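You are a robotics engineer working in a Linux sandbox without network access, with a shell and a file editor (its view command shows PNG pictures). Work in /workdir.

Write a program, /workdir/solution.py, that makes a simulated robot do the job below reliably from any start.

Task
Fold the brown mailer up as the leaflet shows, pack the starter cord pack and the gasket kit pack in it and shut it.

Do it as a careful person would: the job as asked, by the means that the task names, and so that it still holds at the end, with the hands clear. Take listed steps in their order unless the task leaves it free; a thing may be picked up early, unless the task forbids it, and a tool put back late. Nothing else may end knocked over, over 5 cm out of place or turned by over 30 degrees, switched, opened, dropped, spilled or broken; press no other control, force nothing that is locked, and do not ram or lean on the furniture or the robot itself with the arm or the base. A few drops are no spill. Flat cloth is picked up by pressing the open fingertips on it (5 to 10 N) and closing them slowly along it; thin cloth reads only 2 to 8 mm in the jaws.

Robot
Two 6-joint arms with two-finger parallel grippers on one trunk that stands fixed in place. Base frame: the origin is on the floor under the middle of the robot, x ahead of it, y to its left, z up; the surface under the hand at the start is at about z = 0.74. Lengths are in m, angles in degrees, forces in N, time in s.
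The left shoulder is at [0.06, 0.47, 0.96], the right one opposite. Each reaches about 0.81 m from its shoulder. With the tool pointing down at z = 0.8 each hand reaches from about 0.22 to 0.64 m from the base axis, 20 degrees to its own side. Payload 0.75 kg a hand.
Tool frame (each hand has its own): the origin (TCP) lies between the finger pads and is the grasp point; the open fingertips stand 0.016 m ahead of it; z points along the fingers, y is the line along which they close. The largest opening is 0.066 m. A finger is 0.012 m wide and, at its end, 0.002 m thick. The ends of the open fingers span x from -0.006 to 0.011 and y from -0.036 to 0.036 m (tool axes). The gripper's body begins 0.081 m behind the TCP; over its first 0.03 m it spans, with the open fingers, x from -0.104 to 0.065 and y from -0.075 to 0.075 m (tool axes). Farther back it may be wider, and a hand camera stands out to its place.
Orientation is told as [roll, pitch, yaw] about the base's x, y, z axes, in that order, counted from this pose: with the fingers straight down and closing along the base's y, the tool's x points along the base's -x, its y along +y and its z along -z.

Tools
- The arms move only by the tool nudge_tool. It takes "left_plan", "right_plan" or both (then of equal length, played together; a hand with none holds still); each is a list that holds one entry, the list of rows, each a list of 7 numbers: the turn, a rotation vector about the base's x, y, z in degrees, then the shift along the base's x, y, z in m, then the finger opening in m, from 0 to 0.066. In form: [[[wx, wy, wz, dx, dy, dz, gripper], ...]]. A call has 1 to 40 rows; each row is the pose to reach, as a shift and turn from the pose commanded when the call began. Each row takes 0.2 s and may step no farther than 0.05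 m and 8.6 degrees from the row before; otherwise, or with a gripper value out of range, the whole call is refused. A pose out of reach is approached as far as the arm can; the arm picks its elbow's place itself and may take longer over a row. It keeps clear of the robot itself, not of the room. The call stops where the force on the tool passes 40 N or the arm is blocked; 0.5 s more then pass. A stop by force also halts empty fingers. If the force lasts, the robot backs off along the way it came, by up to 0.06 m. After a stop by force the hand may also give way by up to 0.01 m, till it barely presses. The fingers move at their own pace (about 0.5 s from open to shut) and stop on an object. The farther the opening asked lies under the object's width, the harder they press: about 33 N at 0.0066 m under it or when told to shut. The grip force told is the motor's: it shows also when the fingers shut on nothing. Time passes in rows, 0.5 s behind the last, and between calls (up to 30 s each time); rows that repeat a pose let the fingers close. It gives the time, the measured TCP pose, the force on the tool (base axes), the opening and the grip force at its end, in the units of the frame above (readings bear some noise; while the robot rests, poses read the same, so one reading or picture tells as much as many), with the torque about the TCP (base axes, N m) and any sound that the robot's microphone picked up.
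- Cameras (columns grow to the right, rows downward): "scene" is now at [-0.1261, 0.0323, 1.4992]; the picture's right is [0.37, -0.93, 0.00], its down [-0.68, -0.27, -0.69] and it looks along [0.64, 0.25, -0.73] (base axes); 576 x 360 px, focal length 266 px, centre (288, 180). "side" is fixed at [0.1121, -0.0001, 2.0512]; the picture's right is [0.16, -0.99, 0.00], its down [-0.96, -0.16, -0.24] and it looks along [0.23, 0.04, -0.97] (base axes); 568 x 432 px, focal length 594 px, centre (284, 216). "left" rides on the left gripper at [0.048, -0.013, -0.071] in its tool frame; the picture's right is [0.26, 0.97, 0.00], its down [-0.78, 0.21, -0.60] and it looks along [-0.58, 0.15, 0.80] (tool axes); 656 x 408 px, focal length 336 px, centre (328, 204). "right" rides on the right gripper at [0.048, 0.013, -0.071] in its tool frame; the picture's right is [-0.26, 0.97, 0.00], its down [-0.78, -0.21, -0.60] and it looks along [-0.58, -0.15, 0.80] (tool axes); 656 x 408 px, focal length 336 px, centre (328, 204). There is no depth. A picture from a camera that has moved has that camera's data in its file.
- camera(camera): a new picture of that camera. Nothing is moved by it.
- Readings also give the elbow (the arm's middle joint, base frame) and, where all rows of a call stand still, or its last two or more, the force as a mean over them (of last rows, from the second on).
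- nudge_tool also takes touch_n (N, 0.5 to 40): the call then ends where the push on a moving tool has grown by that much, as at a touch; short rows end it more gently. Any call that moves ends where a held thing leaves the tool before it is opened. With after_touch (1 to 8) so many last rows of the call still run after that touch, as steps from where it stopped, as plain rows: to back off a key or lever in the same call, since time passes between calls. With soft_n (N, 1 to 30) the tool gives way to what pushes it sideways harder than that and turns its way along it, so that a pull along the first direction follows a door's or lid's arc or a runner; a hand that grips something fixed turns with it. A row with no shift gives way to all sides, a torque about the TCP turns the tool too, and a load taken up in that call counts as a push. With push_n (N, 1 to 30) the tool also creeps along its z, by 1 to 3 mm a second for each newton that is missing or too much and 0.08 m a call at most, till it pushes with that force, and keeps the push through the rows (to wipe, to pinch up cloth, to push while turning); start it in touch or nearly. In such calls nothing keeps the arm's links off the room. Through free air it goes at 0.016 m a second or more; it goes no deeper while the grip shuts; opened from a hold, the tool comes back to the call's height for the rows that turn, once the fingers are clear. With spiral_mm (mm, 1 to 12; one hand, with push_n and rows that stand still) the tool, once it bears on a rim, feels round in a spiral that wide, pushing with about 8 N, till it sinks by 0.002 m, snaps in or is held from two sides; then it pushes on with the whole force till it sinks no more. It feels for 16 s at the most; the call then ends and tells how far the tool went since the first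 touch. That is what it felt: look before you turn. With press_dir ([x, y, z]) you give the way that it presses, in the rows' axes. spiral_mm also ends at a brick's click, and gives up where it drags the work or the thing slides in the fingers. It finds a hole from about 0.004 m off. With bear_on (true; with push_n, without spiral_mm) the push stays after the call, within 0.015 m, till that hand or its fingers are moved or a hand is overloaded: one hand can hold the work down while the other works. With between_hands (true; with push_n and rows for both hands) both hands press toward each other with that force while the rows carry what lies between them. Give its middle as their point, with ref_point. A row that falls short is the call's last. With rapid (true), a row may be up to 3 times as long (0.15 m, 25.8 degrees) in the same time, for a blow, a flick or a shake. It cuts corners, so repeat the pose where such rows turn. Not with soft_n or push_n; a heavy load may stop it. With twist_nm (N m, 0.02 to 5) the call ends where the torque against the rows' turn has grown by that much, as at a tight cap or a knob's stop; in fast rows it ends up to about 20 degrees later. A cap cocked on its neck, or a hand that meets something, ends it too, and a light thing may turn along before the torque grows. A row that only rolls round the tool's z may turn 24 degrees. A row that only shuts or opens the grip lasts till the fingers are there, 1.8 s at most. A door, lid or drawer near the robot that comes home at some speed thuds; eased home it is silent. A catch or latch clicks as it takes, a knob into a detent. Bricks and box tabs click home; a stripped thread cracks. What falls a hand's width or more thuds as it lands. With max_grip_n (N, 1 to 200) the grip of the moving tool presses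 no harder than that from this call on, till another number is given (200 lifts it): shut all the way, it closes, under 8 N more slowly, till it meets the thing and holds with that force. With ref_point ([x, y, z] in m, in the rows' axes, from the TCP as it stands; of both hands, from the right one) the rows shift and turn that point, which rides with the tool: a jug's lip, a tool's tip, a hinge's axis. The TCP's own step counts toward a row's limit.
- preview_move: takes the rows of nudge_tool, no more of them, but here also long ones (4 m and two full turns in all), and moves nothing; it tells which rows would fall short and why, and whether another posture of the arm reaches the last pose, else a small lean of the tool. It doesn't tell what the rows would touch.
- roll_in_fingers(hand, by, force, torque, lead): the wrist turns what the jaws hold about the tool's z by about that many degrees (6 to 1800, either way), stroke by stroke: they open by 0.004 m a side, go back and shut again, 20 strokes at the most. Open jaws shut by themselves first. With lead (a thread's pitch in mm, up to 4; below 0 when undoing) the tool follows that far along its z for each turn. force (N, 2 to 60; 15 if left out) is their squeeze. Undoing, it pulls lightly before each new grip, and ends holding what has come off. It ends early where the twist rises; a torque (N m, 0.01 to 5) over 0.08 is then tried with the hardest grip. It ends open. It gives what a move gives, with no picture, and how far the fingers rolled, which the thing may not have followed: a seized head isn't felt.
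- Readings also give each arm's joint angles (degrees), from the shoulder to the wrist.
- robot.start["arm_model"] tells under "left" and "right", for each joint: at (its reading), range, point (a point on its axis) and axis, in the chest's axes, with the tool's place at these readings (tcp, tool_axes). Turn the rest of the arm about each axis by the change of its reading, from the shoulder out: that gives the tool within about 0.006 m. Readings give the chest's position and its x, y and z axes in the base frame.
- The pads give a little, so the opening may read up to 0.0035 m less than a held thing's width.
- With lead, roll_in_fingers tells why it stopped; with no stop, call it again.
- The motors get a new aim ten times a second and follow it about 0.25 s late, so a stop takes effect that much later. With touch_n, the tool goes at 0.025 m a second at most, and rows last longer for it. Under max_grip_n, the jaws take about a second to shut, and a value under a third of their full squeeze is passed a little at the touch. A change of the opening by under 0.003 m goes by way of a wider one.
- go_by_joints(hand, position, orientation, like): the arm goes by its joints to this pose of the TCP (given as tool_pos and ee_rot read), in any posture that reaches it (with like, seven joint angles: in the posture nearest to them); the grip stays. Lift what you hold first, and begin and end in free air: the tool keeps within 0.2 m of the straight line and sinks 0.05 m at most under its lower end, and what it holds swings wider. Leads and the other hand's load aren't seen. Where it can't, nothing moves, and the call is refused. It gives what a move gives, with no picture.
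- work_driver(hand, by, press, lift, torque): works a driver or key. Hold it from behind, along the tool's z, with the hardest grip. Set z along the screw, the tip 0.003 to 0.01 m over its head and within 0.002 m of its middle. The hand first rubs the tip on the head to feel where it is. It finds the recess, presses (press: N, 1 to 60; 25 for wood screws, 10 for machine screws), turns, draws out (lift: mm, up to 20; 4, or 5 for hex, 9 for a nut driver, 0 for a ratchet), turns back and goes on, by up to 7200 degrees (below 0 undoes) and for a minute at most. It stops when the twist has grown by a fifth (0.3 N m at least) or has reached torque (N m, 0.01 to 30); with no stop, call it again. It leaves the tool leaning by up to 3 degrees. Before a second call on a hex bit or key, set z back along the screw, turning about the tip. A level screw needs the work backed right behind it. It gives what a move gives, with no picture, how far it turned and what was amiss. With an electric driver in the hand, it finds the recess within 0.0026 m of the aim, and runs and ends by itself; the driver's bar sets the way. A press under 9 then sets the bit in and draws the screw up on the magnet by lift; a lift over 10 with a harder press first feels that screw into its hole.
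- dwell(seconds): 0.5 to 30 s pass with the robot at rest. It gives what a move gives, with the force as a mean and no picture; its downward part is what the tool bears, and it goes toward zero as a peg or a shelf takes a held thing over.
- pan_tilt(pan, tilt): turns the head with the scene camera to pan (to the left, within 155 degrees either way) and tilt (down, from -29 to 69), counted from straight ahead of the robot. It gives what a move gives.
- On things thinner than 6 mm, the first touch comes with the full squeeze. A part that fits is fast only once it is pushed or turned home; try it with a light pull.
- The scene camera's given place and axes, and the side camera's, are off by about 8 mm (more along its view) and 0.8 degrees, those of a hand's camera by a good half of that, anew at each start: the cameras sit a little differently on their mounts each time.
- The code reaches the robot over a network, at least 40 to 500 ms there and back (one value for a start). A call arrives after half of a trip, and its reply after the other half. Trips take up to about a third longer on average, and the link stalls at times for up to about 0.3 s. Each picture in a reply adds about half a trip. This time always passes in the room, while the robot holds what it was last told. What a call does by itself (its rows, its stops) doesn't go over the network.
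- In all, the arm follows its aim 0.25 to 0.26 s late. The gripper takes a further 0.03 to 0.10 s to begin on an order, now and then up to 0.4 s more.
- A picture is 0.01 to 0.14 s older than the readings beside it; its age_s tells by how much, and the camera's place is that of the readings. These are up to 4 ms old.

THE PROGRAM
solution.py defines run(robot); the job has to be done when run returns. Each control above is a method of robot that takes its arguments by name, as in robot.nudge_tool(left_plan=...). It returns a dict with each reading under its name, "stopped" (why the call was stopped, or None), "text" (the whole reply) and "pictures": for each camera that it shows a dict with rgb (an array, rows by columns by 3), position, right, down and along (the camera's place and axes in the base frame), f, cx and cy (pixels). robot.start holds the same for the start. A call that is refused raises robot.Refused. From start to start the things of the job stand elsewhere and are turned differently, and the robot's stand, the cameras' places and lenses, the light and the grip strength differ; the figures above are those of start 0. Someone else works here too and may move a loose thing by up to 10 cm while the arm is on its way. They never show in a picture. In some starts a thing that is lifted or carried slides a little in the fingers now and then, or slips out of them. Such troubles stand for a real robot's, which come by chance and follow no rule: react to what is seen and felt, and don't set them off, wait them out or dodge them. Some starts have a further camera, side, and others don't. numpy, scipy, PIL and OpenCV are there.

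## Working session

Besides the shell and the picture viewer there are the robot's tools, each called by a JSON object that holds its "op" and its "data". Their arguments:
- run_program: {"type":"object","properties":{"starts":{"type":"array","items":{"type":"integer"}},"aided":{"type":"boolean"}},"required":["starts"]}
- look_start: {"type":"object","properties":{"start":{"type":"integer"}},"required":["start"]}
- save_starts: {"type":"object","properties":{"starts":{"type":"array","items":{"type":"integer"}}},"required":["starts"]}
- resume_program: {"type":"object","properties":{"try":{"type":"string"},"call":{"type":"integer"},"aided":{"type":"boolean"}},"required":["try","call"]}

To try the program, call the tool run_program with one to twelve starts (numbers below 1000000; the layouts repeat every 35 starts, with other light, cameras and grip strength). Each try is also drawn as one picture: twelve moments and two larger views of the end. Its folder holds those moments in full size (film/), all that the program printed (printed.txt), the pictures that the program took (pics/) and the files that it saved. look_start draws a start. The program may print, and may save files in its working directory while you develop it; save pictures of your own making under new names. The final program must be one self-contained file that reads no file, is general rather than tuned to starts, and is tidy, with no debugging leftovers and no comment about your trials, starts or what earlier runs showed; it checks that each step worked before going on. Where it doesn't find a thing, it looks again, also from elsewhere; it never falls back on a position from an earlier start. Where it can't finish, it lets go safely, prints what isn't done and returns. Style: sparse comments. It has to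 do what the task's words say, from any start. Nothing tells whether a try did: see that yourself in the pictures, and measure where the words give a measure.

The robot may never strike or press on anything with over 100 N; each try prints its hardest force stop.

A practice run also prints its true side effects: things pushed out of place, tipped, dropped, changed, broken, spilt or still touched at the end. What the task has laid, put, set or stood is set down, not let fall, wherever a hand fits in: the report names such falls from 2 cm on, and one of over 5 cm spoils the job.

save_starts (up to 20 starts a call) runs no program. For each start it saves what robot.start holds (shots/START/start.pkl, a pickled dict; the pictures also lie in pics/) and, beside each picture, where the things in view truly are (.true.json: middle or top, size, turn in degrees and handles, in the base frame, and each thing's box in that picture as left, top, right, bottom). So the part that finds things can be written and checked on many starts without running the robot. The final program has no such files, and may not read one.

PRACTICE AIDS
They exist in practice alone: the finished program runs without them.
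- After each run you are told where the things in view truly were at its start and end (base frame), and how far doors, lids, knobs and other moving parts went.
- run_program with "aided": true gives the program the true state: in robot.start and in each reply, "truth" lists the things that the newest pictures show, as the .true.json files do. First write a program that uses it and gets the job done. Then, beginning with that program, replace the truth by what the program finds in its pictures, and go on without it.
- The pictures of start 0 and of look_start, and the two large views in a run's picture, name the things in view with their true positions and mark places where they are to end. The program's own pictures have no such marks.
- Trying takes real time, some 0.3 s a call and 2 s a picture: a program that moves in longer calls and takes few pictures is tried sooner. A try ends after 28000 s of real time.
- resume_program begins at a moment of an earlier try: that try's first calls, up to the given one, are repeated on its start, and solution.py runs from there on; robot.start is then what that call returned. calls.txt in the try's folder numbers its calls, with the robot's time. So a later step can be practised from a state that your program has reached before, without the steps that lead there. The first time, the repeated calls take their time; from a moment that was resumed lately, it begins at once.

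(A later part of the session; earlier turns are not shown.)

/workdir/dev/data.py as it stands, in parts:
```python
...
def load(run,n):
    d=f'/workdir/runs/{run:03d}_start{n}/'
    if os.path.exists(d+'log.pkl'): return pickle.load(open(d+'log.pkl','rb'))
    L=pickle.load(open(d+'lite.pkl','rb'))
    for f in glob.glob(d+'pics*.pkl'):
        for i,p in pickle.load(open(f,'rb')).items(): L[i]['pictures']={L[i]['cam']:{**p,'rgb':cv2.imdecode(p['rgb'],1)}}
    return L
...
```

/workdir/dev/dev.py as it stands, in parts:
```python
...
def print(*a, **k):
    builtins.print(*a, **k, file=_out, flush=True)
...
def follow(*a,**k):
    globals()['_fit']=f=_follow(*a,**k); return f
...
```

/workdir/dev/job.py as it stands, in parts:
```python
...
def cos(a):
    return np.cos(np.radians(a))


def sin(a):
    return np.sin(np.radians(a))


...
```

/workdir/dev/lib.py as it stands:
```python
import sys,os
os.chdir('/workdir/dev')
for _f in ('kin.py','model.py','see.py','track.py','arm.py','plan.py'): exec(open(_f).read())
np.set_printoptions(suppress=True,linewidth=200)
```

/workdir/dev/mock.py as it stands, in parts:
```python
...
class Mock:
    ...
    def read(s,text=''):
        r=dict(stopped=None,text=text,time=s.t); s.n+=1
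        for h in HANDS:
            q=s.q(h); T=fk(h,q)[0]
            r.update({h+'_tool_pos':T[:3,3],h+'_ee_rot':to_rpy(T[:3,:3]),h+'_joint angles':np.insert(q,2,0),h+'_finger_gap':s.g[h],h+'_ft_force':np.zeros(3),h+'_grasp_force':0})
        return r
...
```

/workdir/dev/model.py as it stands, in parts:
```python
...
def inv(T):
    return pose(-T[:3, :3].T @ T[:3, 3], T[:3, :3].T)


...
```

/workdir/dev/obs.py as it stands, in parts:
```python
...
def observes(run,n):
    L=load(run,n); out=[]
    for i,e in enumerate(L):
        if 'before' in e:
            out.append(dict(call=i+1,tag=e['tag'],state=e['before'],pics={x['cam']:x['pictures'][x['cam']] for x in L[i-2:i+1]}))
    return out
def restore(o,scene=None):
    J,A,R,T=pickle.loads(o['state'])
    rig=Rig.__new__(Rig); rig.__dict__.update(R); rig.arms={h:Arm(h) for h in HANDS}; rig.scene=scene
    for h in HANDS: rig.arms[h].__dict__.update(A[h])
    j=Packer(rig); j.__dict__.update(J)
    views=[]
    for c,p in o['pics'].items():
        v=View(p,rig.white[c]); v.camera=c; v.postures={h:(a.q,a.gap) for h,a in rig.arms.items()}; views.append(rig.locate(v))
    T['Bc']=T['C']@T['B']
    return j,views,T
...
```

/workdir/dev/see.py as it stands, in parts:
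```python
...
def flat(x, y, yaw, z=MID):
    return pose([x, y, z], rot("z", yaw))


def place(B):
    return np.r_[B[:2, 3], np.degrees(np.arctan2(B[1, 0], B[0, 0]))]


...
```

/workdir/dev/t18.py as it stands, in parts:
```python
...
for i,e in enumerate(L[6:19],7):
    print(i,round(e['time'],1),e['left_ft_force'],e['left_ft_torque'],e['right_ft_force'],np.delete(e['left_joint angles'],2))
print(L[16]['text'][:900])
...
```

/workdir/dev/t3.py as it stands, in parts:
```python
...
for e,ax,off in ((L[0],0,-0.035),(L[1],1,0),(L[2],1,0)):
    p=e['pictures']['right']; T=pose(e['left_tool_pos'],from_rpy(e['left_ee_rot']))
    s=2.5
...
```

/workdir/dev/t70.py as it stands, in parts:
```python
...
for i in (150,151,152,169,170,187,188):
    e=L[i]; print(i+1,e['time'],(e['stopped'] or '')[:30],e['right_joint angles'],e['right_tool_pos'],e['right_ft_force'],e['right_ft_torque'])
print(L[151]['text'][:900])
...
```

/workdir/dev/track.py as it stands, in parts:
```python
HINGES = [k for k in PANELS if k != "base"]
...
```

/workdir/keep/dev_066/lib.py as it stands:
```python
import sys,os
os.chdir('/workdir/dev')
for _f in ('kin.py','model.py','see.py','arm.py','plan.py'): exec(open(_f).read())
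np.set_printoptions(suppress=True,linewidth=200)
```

View /workdir/runs/067_start7/film.png

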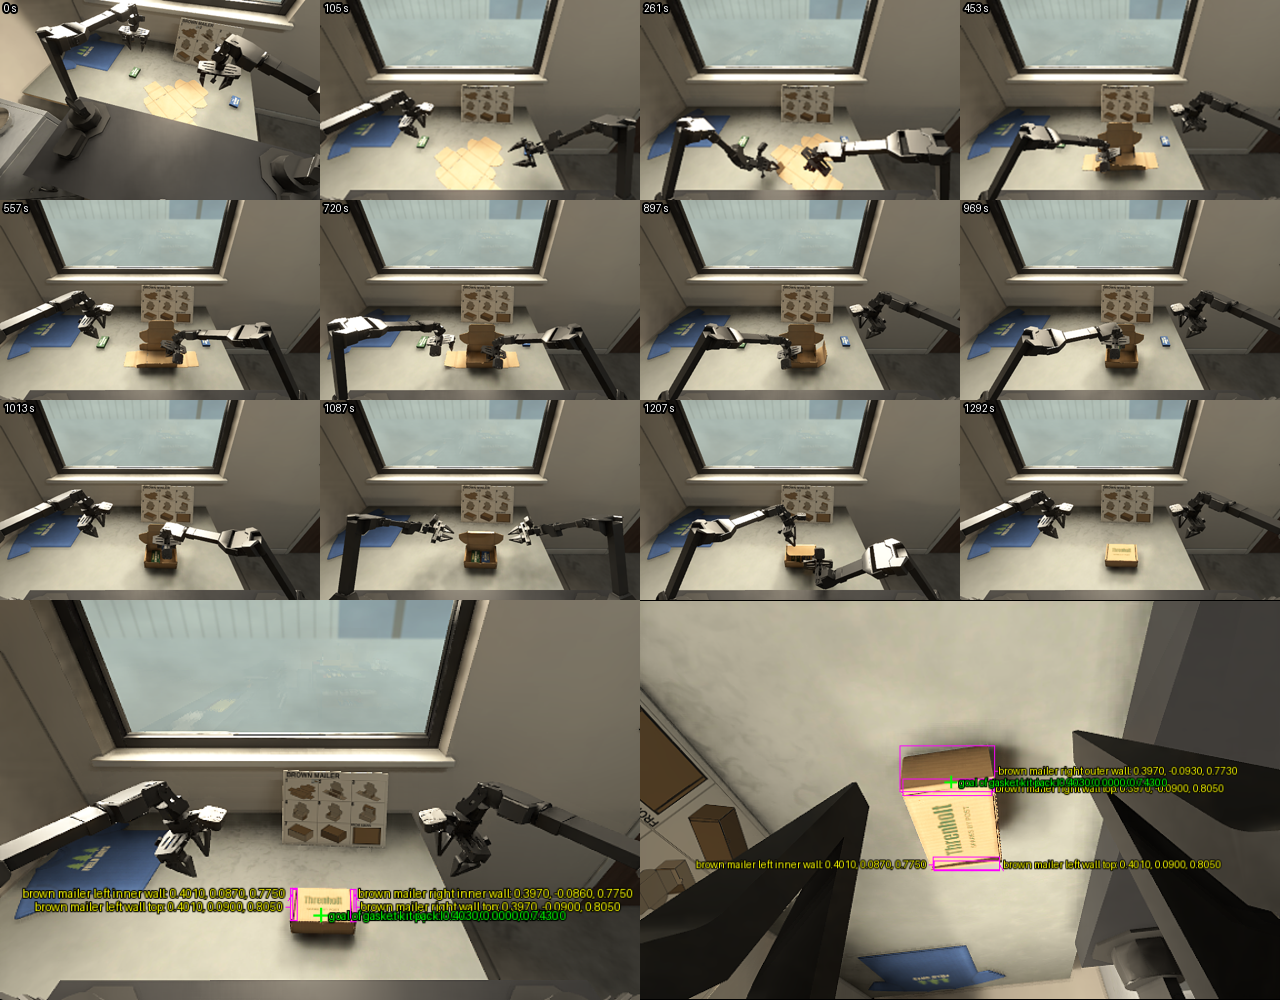

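```bash
cd /workdir/dev; sed -n '/shut the lid/,$p' ../runs/067_start7/out.txt | cut -c1-210; echo; sed -n '/shut the lid/,$p' ../runs/067_start9/out.txt | cut -c1-210; echo; sed -n '/raise the front/,/raise the back/p' ../runs/067_start13/out.txt | cut -c1-200
```

```text
== #474 11 shut the lid t=1072
#482 OBS confirm:wings (390,4,-2) 0.73  
#484 gripped l tip (65,118,123) push (0,-1,-1) F9 g2 box(4,-2,1) lid=4 
#484 gripped r tip (67,-119,122) push (-1,-1,0) F6 g2 box(4,-2,1)  
#486 pushed l tip (28,75,123) push (-5,-2,3) F16 g6 box(3,0,-0) wingL=99 wingR=97 
#486 pushed r tip (28,-75,122) push (-5,2,3) F16 g5 box(3,0,-0)  
#488 eased l tip (-6,82,83) push (-0,1,-1) F9 g4 box(4,-1,-0) wingL=87 wingR=87 
#488 eased r tip (-7,-84,83) push (1,-0,-1) F9 g3 box(4,-1,-0)  
#490 left wing l tip (-54,94,86) push (1,-1,-0) F12 g26 box(4,-2,1) lid=38 
#494 OBS wings:shut (396,2,-1) 0.78 lid=39 
#496 REFUSED go_by_joints it found no way there; nothing moved
Trying again: the left arm found no way
#512 OBS review:until (395,3,-1) 0.79 lid=16 wingL=75 wingR=75  ERR:wingL=70
#522 OBS confirm:wings (399,3,-1) 0.78   ERR(4.4,1.6,0.0)
#524 gripped l tip (6,91,111) push (0,0,-0) F8 g2 box(-4,-3,-0) t1 back=90 lid=16 wingL=74 wingR=74 
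#524 gripped r tip (5,-92,110) push (1,0,0) F2 g2 box(-4,-3,-0) t1  
#526 pushed l tip (18,77,121) push (-1,-5,1) F19 g4 box(12,-4,1) t2 lid=13 wingL=92 wingR=96 
#526 pushed r tip (19,-78,118) push (-4,4,4) F14 g6 box(12,-4,1) t2  
#528 eased l tip (-13,81,80) push (0,1,-1) F14 g5 box(-4,-2,-1) wingL=88 wingR=88 
#528 eased r tip (-14,-83,77) push (2,0,-1) F8 g3 box(-4,-2,-1)  
#530 left wing l tip (-60,95,80) push (-0,-1,0) F12 g26 box(-5,-3,-0) lid=41 
#534 OBS wings:shut (394,1,-0) 0.69 lid=43 lid 
#542 OBS confirm:shut (394,3,0) 0.70   ERR(1.0,2.3,0.4)
#543 astride(np.float64(42.53990819802008), np.float64(61.40700845011944)) l tip (-20,21,131) push (-0,-1,-2) F15 g66 box(0,-2,-0) tuck=64 
#545 left wing r tip (-61,-88,81) push (2,1,-0) F9 g26 box(-1,-3,-0)  
#550 STOP stopped in row 19 (left hand): the held thing left the tool; the commanded pose is now the measured one
Trying again: the left hand was stopped
#560 OBS review:until (397,1,-1) 0.75 front=91 lid=71 tuck=107 front 
#565 OBS confirm:shut (398,-0,-1) 0.75  
#566 astride(72,) l tip (-46,19,90) push (1,-2,-4) F14 g66 box(-1,-1,0) back=91 front=91 lid=70 tuck=104 
#567 astride(98,) l tip (-50,17,64) push (3,-5,-11) F17 g66 box(-1,-1,0) front=89 lid=91 tuck=88 
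#569 astride(75,) l tip (-50,21,79) push (-0,0,2) F8 g66 box(-1,-2,0)  
#576 OBS review:until (398,-1,-1) 0.82 lid=94 outerR 
DONE 1290.5

== #483 11 shut the lid t=964
#491 OBS confirm:wings (393,4,-2) 0.78  
#493 gripped l tip (65,119,122) push (1,-1,-0) F11 g2 box(4,0,0) lid=4 
#493 gripped r tip (64,-118,123) push (0,0,-1) F10 g2 box(4,0,0)  
#495 pushed l tip (28,76,123) push (-2,-4,2) F15 g6 box(5,2,0) wingL=99 wingR=93 
#495 pushed r tip (29,-76,124) push (-2,4,2) F16 g4 box(5,2,0)  
#497 eased l tip (-7,83,82) push (1,-0,-0) F13 g4 box(6,1,0) wingL=87 wingR=87 
#497 eased r tip (-5,-83,83) push (-1,-1,-0) F8 g2 box(6,1,0)  
#499 left wing l tip (-55,96,84) push (3,-3,-0) F12 g26 box(5,0,0) lid=39 
#503 OBS wings:shut (399,5,-1) 0.79 lid=40 
#511 OBS confirm:shut (399,5,-1) 0.82  
#512 astride(np.float64(39.913004041819775), np.float64(60.19710532361813)) l tip (-15,22,134) push (-0,-2,-2) F14 g66 box(0,-1,1) back=89 tuck=63 
#514 left wing r tip (-59,-88,82) push (1,1,-0) F12 g26 box(-1,-1,1)  
#519 astride(70, 101) l tip (-32,18,80) push (1,-1,-1) F6 g51 box(3,-1,-0) lid=70 tuck=100 
#520 astride(72,) l tip (-43,18,90) push (-0,0,-1) F12 g66 box(2,-1,1)  
#521 astride(98,) l tip (-48,19,63) push (2,-5,-9) F14 g65 box(1,0,1) lid=92 tuck=87 wingL=89 
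#523 astride(75,) l tip (-47,20,83) push (-0,0,1) F6 g66 box(1,0,1) wingR=89 
#530 OBS review:until (399,5,-1) 0.81 lid=92 outerR 
DONE 1054.0

== #85 2 raise the front wall t=142
#90 OBS pick:park (344,23,-33) 0.95  
#92 gripped l tip (-80,323,9) push (-0,0,-1) F10 g50 box(0,1,0)  
#95 down l tip (-113,377,8) push (-0,-1,1) F6 g50 box(0,1,0)  
#105 OBS review:until (344,23,-33) 0.95  
#111 OBS confirm:drag (343,23,-33) 0.79  
#123 OBS review:until (337,-14,-35) 0.95  
#128 OBS confirm:hold (337,-14,-35) 0.87  
#133 OBS wall:<lambda> (337,-15,-35) 0.92  
#136 pushed l tip (-83,142,-1) push (-1,-8,-3) F17 g66 box(1,-0,0)  
#137 lifted l tip (-83,120,41) push (0,-4,-5) F7 g66 box(0,-2,0) fearL=52 
#141 OBS wall:<lambda> (337,-17,-35) 0.87 fearL=24 
#144 STOP stopped in row 6 (right hand): the force on the tool passed its limit at 40 N (the readings are from after the
Trying again: the left hand was stopped
#153 OBS review:until (333,-20,-36) 0.90 front=2 fearL=30 
#156 gripped l tip (-88,106,22) push (2,-1,-3) F12 g2 box(1,-0,1) fearL=49 front=2 
#160 front l tip (-24,115,35) push (-2,-1,-5) F17 g2 box(13,2,1) t3 back=3 fearL=-24 fearR=-8 front=142 
#162 return l tip (-47,118,32) push (0,-0,1) F14 g2 box(13,6,5) t1 back=0 fearL=-7 front=108 
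#164 off l tip (-44,164,71) push (-0,0,1) F5 g40 box(13,6,5) fearL=-4 front=86 
#170 OBS review:until (346,-23,-31) 0.93 front=87 fearL=-4 
== #170 3 raise the back wall t=296
```

```bash
cd /workdir/dev; cat data.py; cat > t71.py <<'E'
import pickle,glob,numpy as np,sys
for d in sorted(glob.glob('/workdir/runs/06[2-9]_*')+glob.glob('/workdir/runs/07*')):
    try: L=pickle.load(open(d+'/lite.pkl','rb'))
    except Exception as e: continue
    last={}; out=[]
    for i,e in enumerate(L):
        for t in e.get('truth') or []:
            n=t['name']
            if 'centre' in t and 'now' not in t:
                c=np.array(t['centre'])
                if n in last and np.linalg.norm(c-last[n][0])>0.012:
                    dl=min(np.linalg.norm(np.array(x[h+'_tool_pos'])-last[n][0]) for x in L[last[n][1]:i+1] for h in('left','right'))
                    if dl>(0.06 if 'pack' in n else 0.16) or i<70: out.append(f"{n[:6]}@{last[n][1]}-{i} {np.linalg.norm(c-last[n][0])*1000:.0f}mm near {dl:.2f}")
                last[n]=(c,i)
    print(d[-12:],len(L),out[:6])
print(last.keys())
E
python3 t71.py
```

```text
from lib import *
import pickle,glob
def load(run,n):
    d=f'/workdir/runs/{run:03d}_start{n}/'
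    if os.path.exists(d+'log.pkl'): return pickle.load(open(d+'log.pkl','rb'))
    L=pickle.load(open(d+'lite.pkl','rb'))
    for f in glob.glob(d+'pics*.pkl'):
        for i,p in pickle.load(open(f,'rb')).items(): L[i]['pictures']={L[i]['cam']:{**p,'rgb':cv2.imdecode(p['rgb'],1)}}
    return L
def pics(L,cam=None,tag=None):
    return [e for e in L if e.get('cam') and (cam is None or e['cam']==cam) and (tag is None or e['tag']==tag)]
def bgr(e): return np.ascontiguousarray(np.asarray(e['pictures'][e['cam']]['rgb'])[...,::-1]).astype(np.uint8)
S62=[15,8,17,11,12,10,0,1,20,31,32,6]
s/062_start0 54 []
s/062_start1 52 []
/062_start10 56 []
/062_start11 55 []
/062_start12 51 []
/062_start15 51 []
/062_start17 52 []
/062_start20 52 []
/062_start31 54 []
/062_start32 54 []
s/062_start6 52 []
s/062_start8 55 []
s/063_start1 6 []
/063_start10 6 []
/063_start15 6 []
s/063_start8 6 []
s/064_start1 155 []
/064_start10 294 []
/064_start15 272 []
s/064_start8 378 []
s/065_start1 407 []
/065_start10 484 []
/065_start12 426 []
/065_start15 443 []
/065_start17 472 []
/065_start20 87 []
/065_start31 195 []
s/065_start8 531 ['starte@425-426 13mm near 0.10']
s/066_start1 550 []
/066_start10 570 []
/066_start12 532 []
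/066_start15 549 ['starte@422-423 39mm near 0.07', 'starte@423-424 53mm near 0.08']
/066_start20 549 []
/066_start31 591 []
/067_start13 554 []
/067_start14 512 []
s/067_start3 531 ['starte@474-475 13mm near 0.11', 'gasket@474-475 17mm near 0.07']
s/067_start5 542 []
s/067_start7 576 ['starte@523-524 16mm near 0.13', 'gasket@523-524 16mm near 0.13', 'starte@525-526 18mm near 0.10', 'gasket@525-526 18mm near 0.10']
s/067_start9 530 []
dict_keys(['brown mailer', 'starter cord pack', 'gasket kit pack', 'mailer leaflet'])
```

```bash
cd /workdir/dev; cat lib.py; cat > t72.py <<'E'
from obs import *
for n,c in ((7,494),(9,503),(14,485),(13,None),(3,None),(5,None)):
    L=pickle.load(open(f'/workdir/runs/067_start{n}/lite.pkl','rb'))
    if c is None: c=[i+1 for i,e in enumerate(L) if e.get('tag')=='wings:shut'][-1]
    print(n,c)
    for e in L[c-1:c+5]: print('  ',np.round(np.delete(e['left_joint angles'],2)),np.round(e['left_tool_pos'],3),np.round(np.delete(e['right_joint angles'],2)),e['text'][:60].replace('\n',' '))
E
python3 t72.py; grep -h "REFUSED" ../runs/06[4-7]*/out.txt | cut -c1-100
```

```text
import sys,os
os.chdir('/workdir/dev')
for _f in ('kin.py','model.py','see.py','track.py','arm.py','plan.py'): exec(open(_f).read())
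np.set_printoptions(suppress=True,linewidth=200)
7 494
   [ 76.  34. 124.  70. -64. -22.] [0.326 0.107 0.836] [ 72.  40. 107.  87. -65. -35.] taken
   [ 71.  21. 141.  64. -64. -18.] [0.326 0.184 0.871] [ 72.  40. 107.  87. -65. -35.] time: 1118.3 left_tool_pos: [0.3262, 0.1844, 0.8713] left_ee
   [ 19. -16. 113.  70. -64. -22.] [0.463 0.508 1.274] [ 72.  40. 107.  87. -65. -35.] time: 1120.3 left_tool_pos: [0.4629, 0.5083, 1.274] left_ee_
   [ 19. -17. 113.  70. -64. -22.] [0.455 0.513 1.285] [ 72.  40. 107.  87. -65. -35.] time: 1122.1 left_tool_pos: [0.4553, 0.5133, 1.2854] left_ee
   [ 29. -20. 118.  72. -74. -23.] [0.421 0.48  1.272] [ 72.  40. 107.  87. -65. -35.] time: 1123.3 left_tool_pos: [0.4209, 0.4799, 1.2717] left_ee
   [ 29. -21. 118.  72. -74. -23.] [0.42  0.48  1.271] [ 72.  40. 107.  88. -65. -34.] time: 1124.8 left_tool_pos: [0.4202, 0.4796, 1.2711] left_ee
9 503
   [ 76.  35. 123.  71. -63. -22.] [0.325 0.105 0.831] [ 71.  40. 106.  86. -62. -34.] taken
   [ 72.  22. 140.  65. -63. -18.] [0.327 0.179 0.868] [ 71.  40. 106.  86. -62. -34.] time: 1001.8 left_tool_pos: [0.3267, 0.1794, 0.8684] left_ee
   [ 19. -16. 113.  71. -62. -23.] [0.465 0.506 1.273] [ 71.  40. 106.  86. -62. -34.] time: 1003.6 left_tool_pos: [0.4652, 0.5063, 1.2727] left_ee
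   [ 41.  42.  56.  31.  85. -50.] [0.4   0.04  0.933] [ 71.  40. 106.  86. -62. -34.] time: 1007.8 left_tool_pos: [0.3999, 0.0405, 0.9333] left_ee
   [ 41.  43.  55.  31.  85. -50.] [0.399 0.041 0.925] [ 71.  40. 106.  86. -62. -34.] time: 1009.1 left_tool_pos: [0.3991, 0.041, 0.9252] left_ee_
   [ 41.  43.  55.  31.  85. -50.] [0.399 0.041 0.925] [ 71.  40. 106.  86. -62. -34.] time: 1010.2 left_tool_pos: [0.3991, 0.0409, 0.9252] left_ee
14 485
   [ 76.  34. 124.  67. -62. -24.] [0.321 0.097 0.834] [ 74.  42. 104.  84. -65. -37.] taken
   [ 68.   2. 148.  64. -56. -31.] [0.324 0.213 0.933] [ 74.  42. 104.  84. -66. -37.] time: 1055.5 left_tool_pos: [0.3241, 0.2134, 0.9327] left_ee
   [ 24.  -6. 104.  12.  80. -52.] [0.349 0.294 1.032] [ 74.  42. 104.  84. -66. -37.] time: 1059.1 left_tool_pos: [0.3491, 0.2945, 1.0315] left_ee
   [ 41.  44.  53.  29.  88. -52.] [0.4   0.047 0.928] [ 74.  42. 104.  84. -66. -37.] time: 1061.0 left_tool_pos: [0.4002, 0.0468, 0.9283] left_ee
   [ 41.  45.  52.  29.  89. -53.] [0.399 0.045 0.922] [ 74.  42. 104.  84. -66. -37.] time: 1062.5 left_tool_pos: [0.3992, 0.0452, 0.9222] left_ee
   [ 41.  45.  52.  29.  89. -53.] [0.399 0.045 0.922] [ 74.  42. 104.  84. -66. -37.] time: 1063.7 left_tool_pos: [0.3992, 0.045, 0.9223] left_ee_
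13 527
   [ 75.  34. 124.  76. -61. -20.] [0.328 0.12  0.826] [ 74.  40. 107.  84. -67. -35.] taken
   [ 68.   2. 148.  73. -55. -27.] [0.326 0.236 0.923] [ 74.  40. 107.  84. -67. -35.] time: 1024.3 left_tool_pos: [0.3261, 0.2358, 0.9228] left_ee
   [ 24.  -6. 103.  12.  80. -47.] [0.35  0.295 1.031] [ 74.  40. 107.  84. -67. -35.] time: 1027.7 left_tool_pos: [0.35, 0.2947, 1.0309] left_ee_r
   [ 39.  40.  60.  34.  85. -47.] [0.399 0.056 0.94 ] [ 74.  40. 107.  84. -67. -35.] time: 1029.5 left_tool_pos: [0.3987, 0.0561, 0.9397] left_ee
   [ 39.  41.  59.  34.  86. -47.] [0.397 0.054 0.933] [ 74.  40. 107.  84. -67. -35.] time: 1030.8 left_tool_pos: [0.3974, 0.0542, 0.9331] left_ee
   [ 39.  41.  59.  34.  86. -47.] [0.397 0.054 0.933] [ 74.  40. 107.  84. -67. -35.] time: 1031.9 left_tool_pos: [0.3974, 0.0541, 0.9331] left_ee
3 504
   [ 78.  36. 120.  73. -62. -24.] [0.317 0.083 0.834] [ 71.  40. 109.  80. -62. -32.] taken
   [ 71.   5. 145.  70. -58. -30.] [0.322 0.201 0.933] [ 71.  40. 109.  80. -62. -32.] time: 1026.0 left_tool_pos: [0.3218, 0.2007, 0.9327] left_ee
   [ 24.  -6. 104.  12.  80. -48.] [0.349 0.295 1.031] [ 71.  40. 109.  80. -62. -32.] time: 1029.7 left_tool_pos: [0.3491, 0.2948, 1.0306] left_ee
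   [ 41.  43.  54.  31.  86. -48.] [0.397 0.038 0.931] [ 71.  40. 109.  81. -62. -32.] time: 1031.5 left_tool_pos: [0.3973, 0.038, 0.9313] left_ee_
   [ 41.  44.  53.  31.  86. -48.] [0.397 0.037 0.924] [ 71.  40. 109.  81. -62. -32.] time: 1032.3 left_tool_pos: [0.3971, 0.037, 0.9241] left_ee_
   [ 41.  44.  53.  31.  87. -48.] [0.397 0.037 0.924] [ 71.  40. 109.  81. -62. -32.] time: 1033.5 left_tool_pos: [0.3973, 0.0368, 0.9243] left_ee
5 515
   [ 75.  34. 124.  64. -59. -24.] [0.323 0.087 0.832] [ 74.  41. 105.  85. -67. -38.] taken
   [ 67.   2. 148.  60. -53. -30.] [0.325 0.203 0.932] [ 74.  41. 105.  85. -67. -38.] time: 1024.1 left_tool_pos: [0.3246, 0.203, 0.9318] left_ee_
   [ 24.  -6. 104.  12.  80. -50.] [0.349 0.295 1.031] [ 74.  41. 105.  85. -67. -38.] time: 1027.5 left_tool_pos: [0.3492, 0.2947, 1.0311] left_ee
   [ 41.  47.  46.  29.  94. -50.] [0.403 0.05  0.928] [ 74.  41. 105.  85. -67. -38.] time: 1029.4 left_tool_pos: [0.4031, 0.0501, 0.9282] left_ee
   [ 41.  48.  46.  29.  95. -51.] [0.403 0.048 0.922] [ 74.  41. 105.  85. -67. -38.] time: 1030.3 left_tool_pos: [0.4029, 0.048, 0.9219] left_ee_
   [ 41.  48.  45.  29.  95. -51.] [0.403 0.048 0.922] [ 74.  41. 105.  85. -67. -38.] time: 1031.4 left_tool_pos: [0.4027, 0.0477, 0.9219] left_ee
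#397 REFUSED go_by_joints it found no way there; nothing moved
#429 REFUSED go_by_joints it found no way there; nothing moved
#395 REFUSED go_by_joints it found no way there; nothing moved
#395 REFUSED go_by_joints it found no way there; nothing moved
#395 REFUSED go_by_joints it found no way there; nothing moved
#396 REFUSED go_by_joints it found no way there; nothing moved
#373 REFUSED go_by_joints it found no way there; nothing moved
#373 REFUSED go_by_joints it found no way there; nothing moved
#373 REFUSED go_by_joints it found no way there; nothing moved
#374 REFUSED go_by_joints it found no way there; nothing moved
#375 REFUSED go_by_joints it found no way there; nothing moved
#376 REFUSED go_by_joints it found no way there; nothing moved
#377 REFUSED go_by_joints it found no way there; nothing moved
#351 REFUSED go_by_joints it found no way there; nothing moved
#348 REFUSED go_by_joints it found no way there; nothing moved
#322 REFUSED go_by_joints it found no way there; nothing moved
#327 REFUSED go_by_joints it found no way there; nothing moved
#327 REFUSED go_by_joints it found no way there; nothing moved
#327 REFUSED go_by_joints it found no way there; nothing moved
#328 REFUSED go_by_joints it found no way there; nothing moved
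#381 REFUSED go_by_joints it found no way there; nothing moved
#381 REFUSED go_by_joints it found no way there; nothing moved
#381 REFUSED go_by_joints it found no way there; nothing moved
#382 REFUSED go_by_joints it found no way there; nothing moved
#383 REFUSED go_by_joints it found no way there; nothing moved
#343 REFUSED go_by_joints it found no way there; nothing moved
#343 REFUSED go_by_joints it found no way there; nothing moved
#405 REFUSED go_by_joints it found no way there; nothing moved
#405 REFUSED go_by_joints it found no way there; nothing moved
#334 REFUSED go_by_joints it found no way there; nothing moved
#496 REFUSED go_by_joints it found no way there; nothing moved
#341 REFUSED go_by_joints it found no way there; nothing moved
```

```bash
cd /workdir/dev; python3 - <<'E'
s=open('obs.py').read()
s=s.replace("for x in L[i-2:i+1]}","for x in L[i+1-e.get('ncam',3):i+1]}")
s=s.replace("rig.scene=scene\n","rig.scene=scene if scene is not None else R.get('scene')\n")
open('obs.py','w').write(s)
E
cat > t73.py <<'E'
from obs import *
import time
rng=np.random.default_rng(1)
def err(F,T,keys):
    e=place(inv(T['Bc'])@F.B)*[1e3,1e3,1]; bad={k:(round(F.angles[k]),round(T['A'][k])) for k in keys if k in T['A'] and abs(F.angles[k]-T['A'][k])>10}
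    return np.hypot(*e[:2])>5 or abs(e[2])>2.5 or bad, np.round(e), bad
for n in map(int,sys.argv[1].split(',')):
    O=observes(67,n); tot=bad=0
    for i,o in enumerate(O[1:],1):
        j,V,T=restore(o); V=V[1:]+V[:1]
        if sys.argv[2]=='move':
            if i%2 or j.holding: continue
            a=rng.uniform(0,6.28); d=rng.uniform(.015,.1); B=flat(*(place(j.B)+[d*np.cos(a),d*np.sin(a),rng.uniform(-25,25)]))
            t=time.time(); F=follow(V,B,j.angles,T['doubt']); b,e,k=err(F,T,T['doubt']); tot+=1
            if b: bad+=1; print(n,o['call'],o['tag'],f'd={d:.3f} share {F.share:.2f}',e,k,f'{time.time()-t:.1f}s')
        else:
            if not T['doubt'] or not o['tag'].startswith('review'): continue
            for p in O[i-1:i-4:-1]:
                if not p['tag'].startswith(('review','hold_inside','search','wall','side')): continue
                j0,V0,T0=restore(p); V0=V0[1:]+V0[:1]
                keys=[k for k in HINGES if k in T['doubt'] or k[:3] in('top','inn') and 'outer'+k[-1] in T['doubt']]
                F=follow(V0,j.B,j.angles,T['doubt'],sys.argv[2]=='thorough'); b,e,k=err(F,T0,keys); tot+=1
                if b: bad+=1; print(n,o['call'],p['call'],p['tag'],T['doubt'],f'share {F.share:.2f}',e,k)
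                break
    print(n,'bad',bad,'of',tot)
E
export OMP_NUM_THREADS=1; (python3 t73.py 3,7,13 move > /tmp/a.txt 2>&1 & python3 t73.py 3,7,13,14 fail > /tmp/b.txt 2>&1; wait); cat /tmp/a.txt /tmp/b.txt | cut -c1-180
```

```text
3 bad 0 of 16
7 bad 0 of 18
13 bad 0 of 16
3 377 368 review:side ('outerR',) share 0.81 [-1.  1. -1.] {'innerR': (6, 18)}
3 bad 1 of 15
7 385 376 review:side ('outerR',) share 0.78 [ 1.  1. -1.] {'topR': (0, 12)}
7 399 385 review:side ('outerR',) share 0.77 [ 2. -0. -1.] {'topR': (21, 31), 'innerR': (23, 8)}
7 bad 2 of 17
13 405 396 review:side ('outerR',) share 0.80 [ 0.  2. -1.] {'innerR': (5, 16)}
13 bad 1 of 16
14 bad 0 of 15
```

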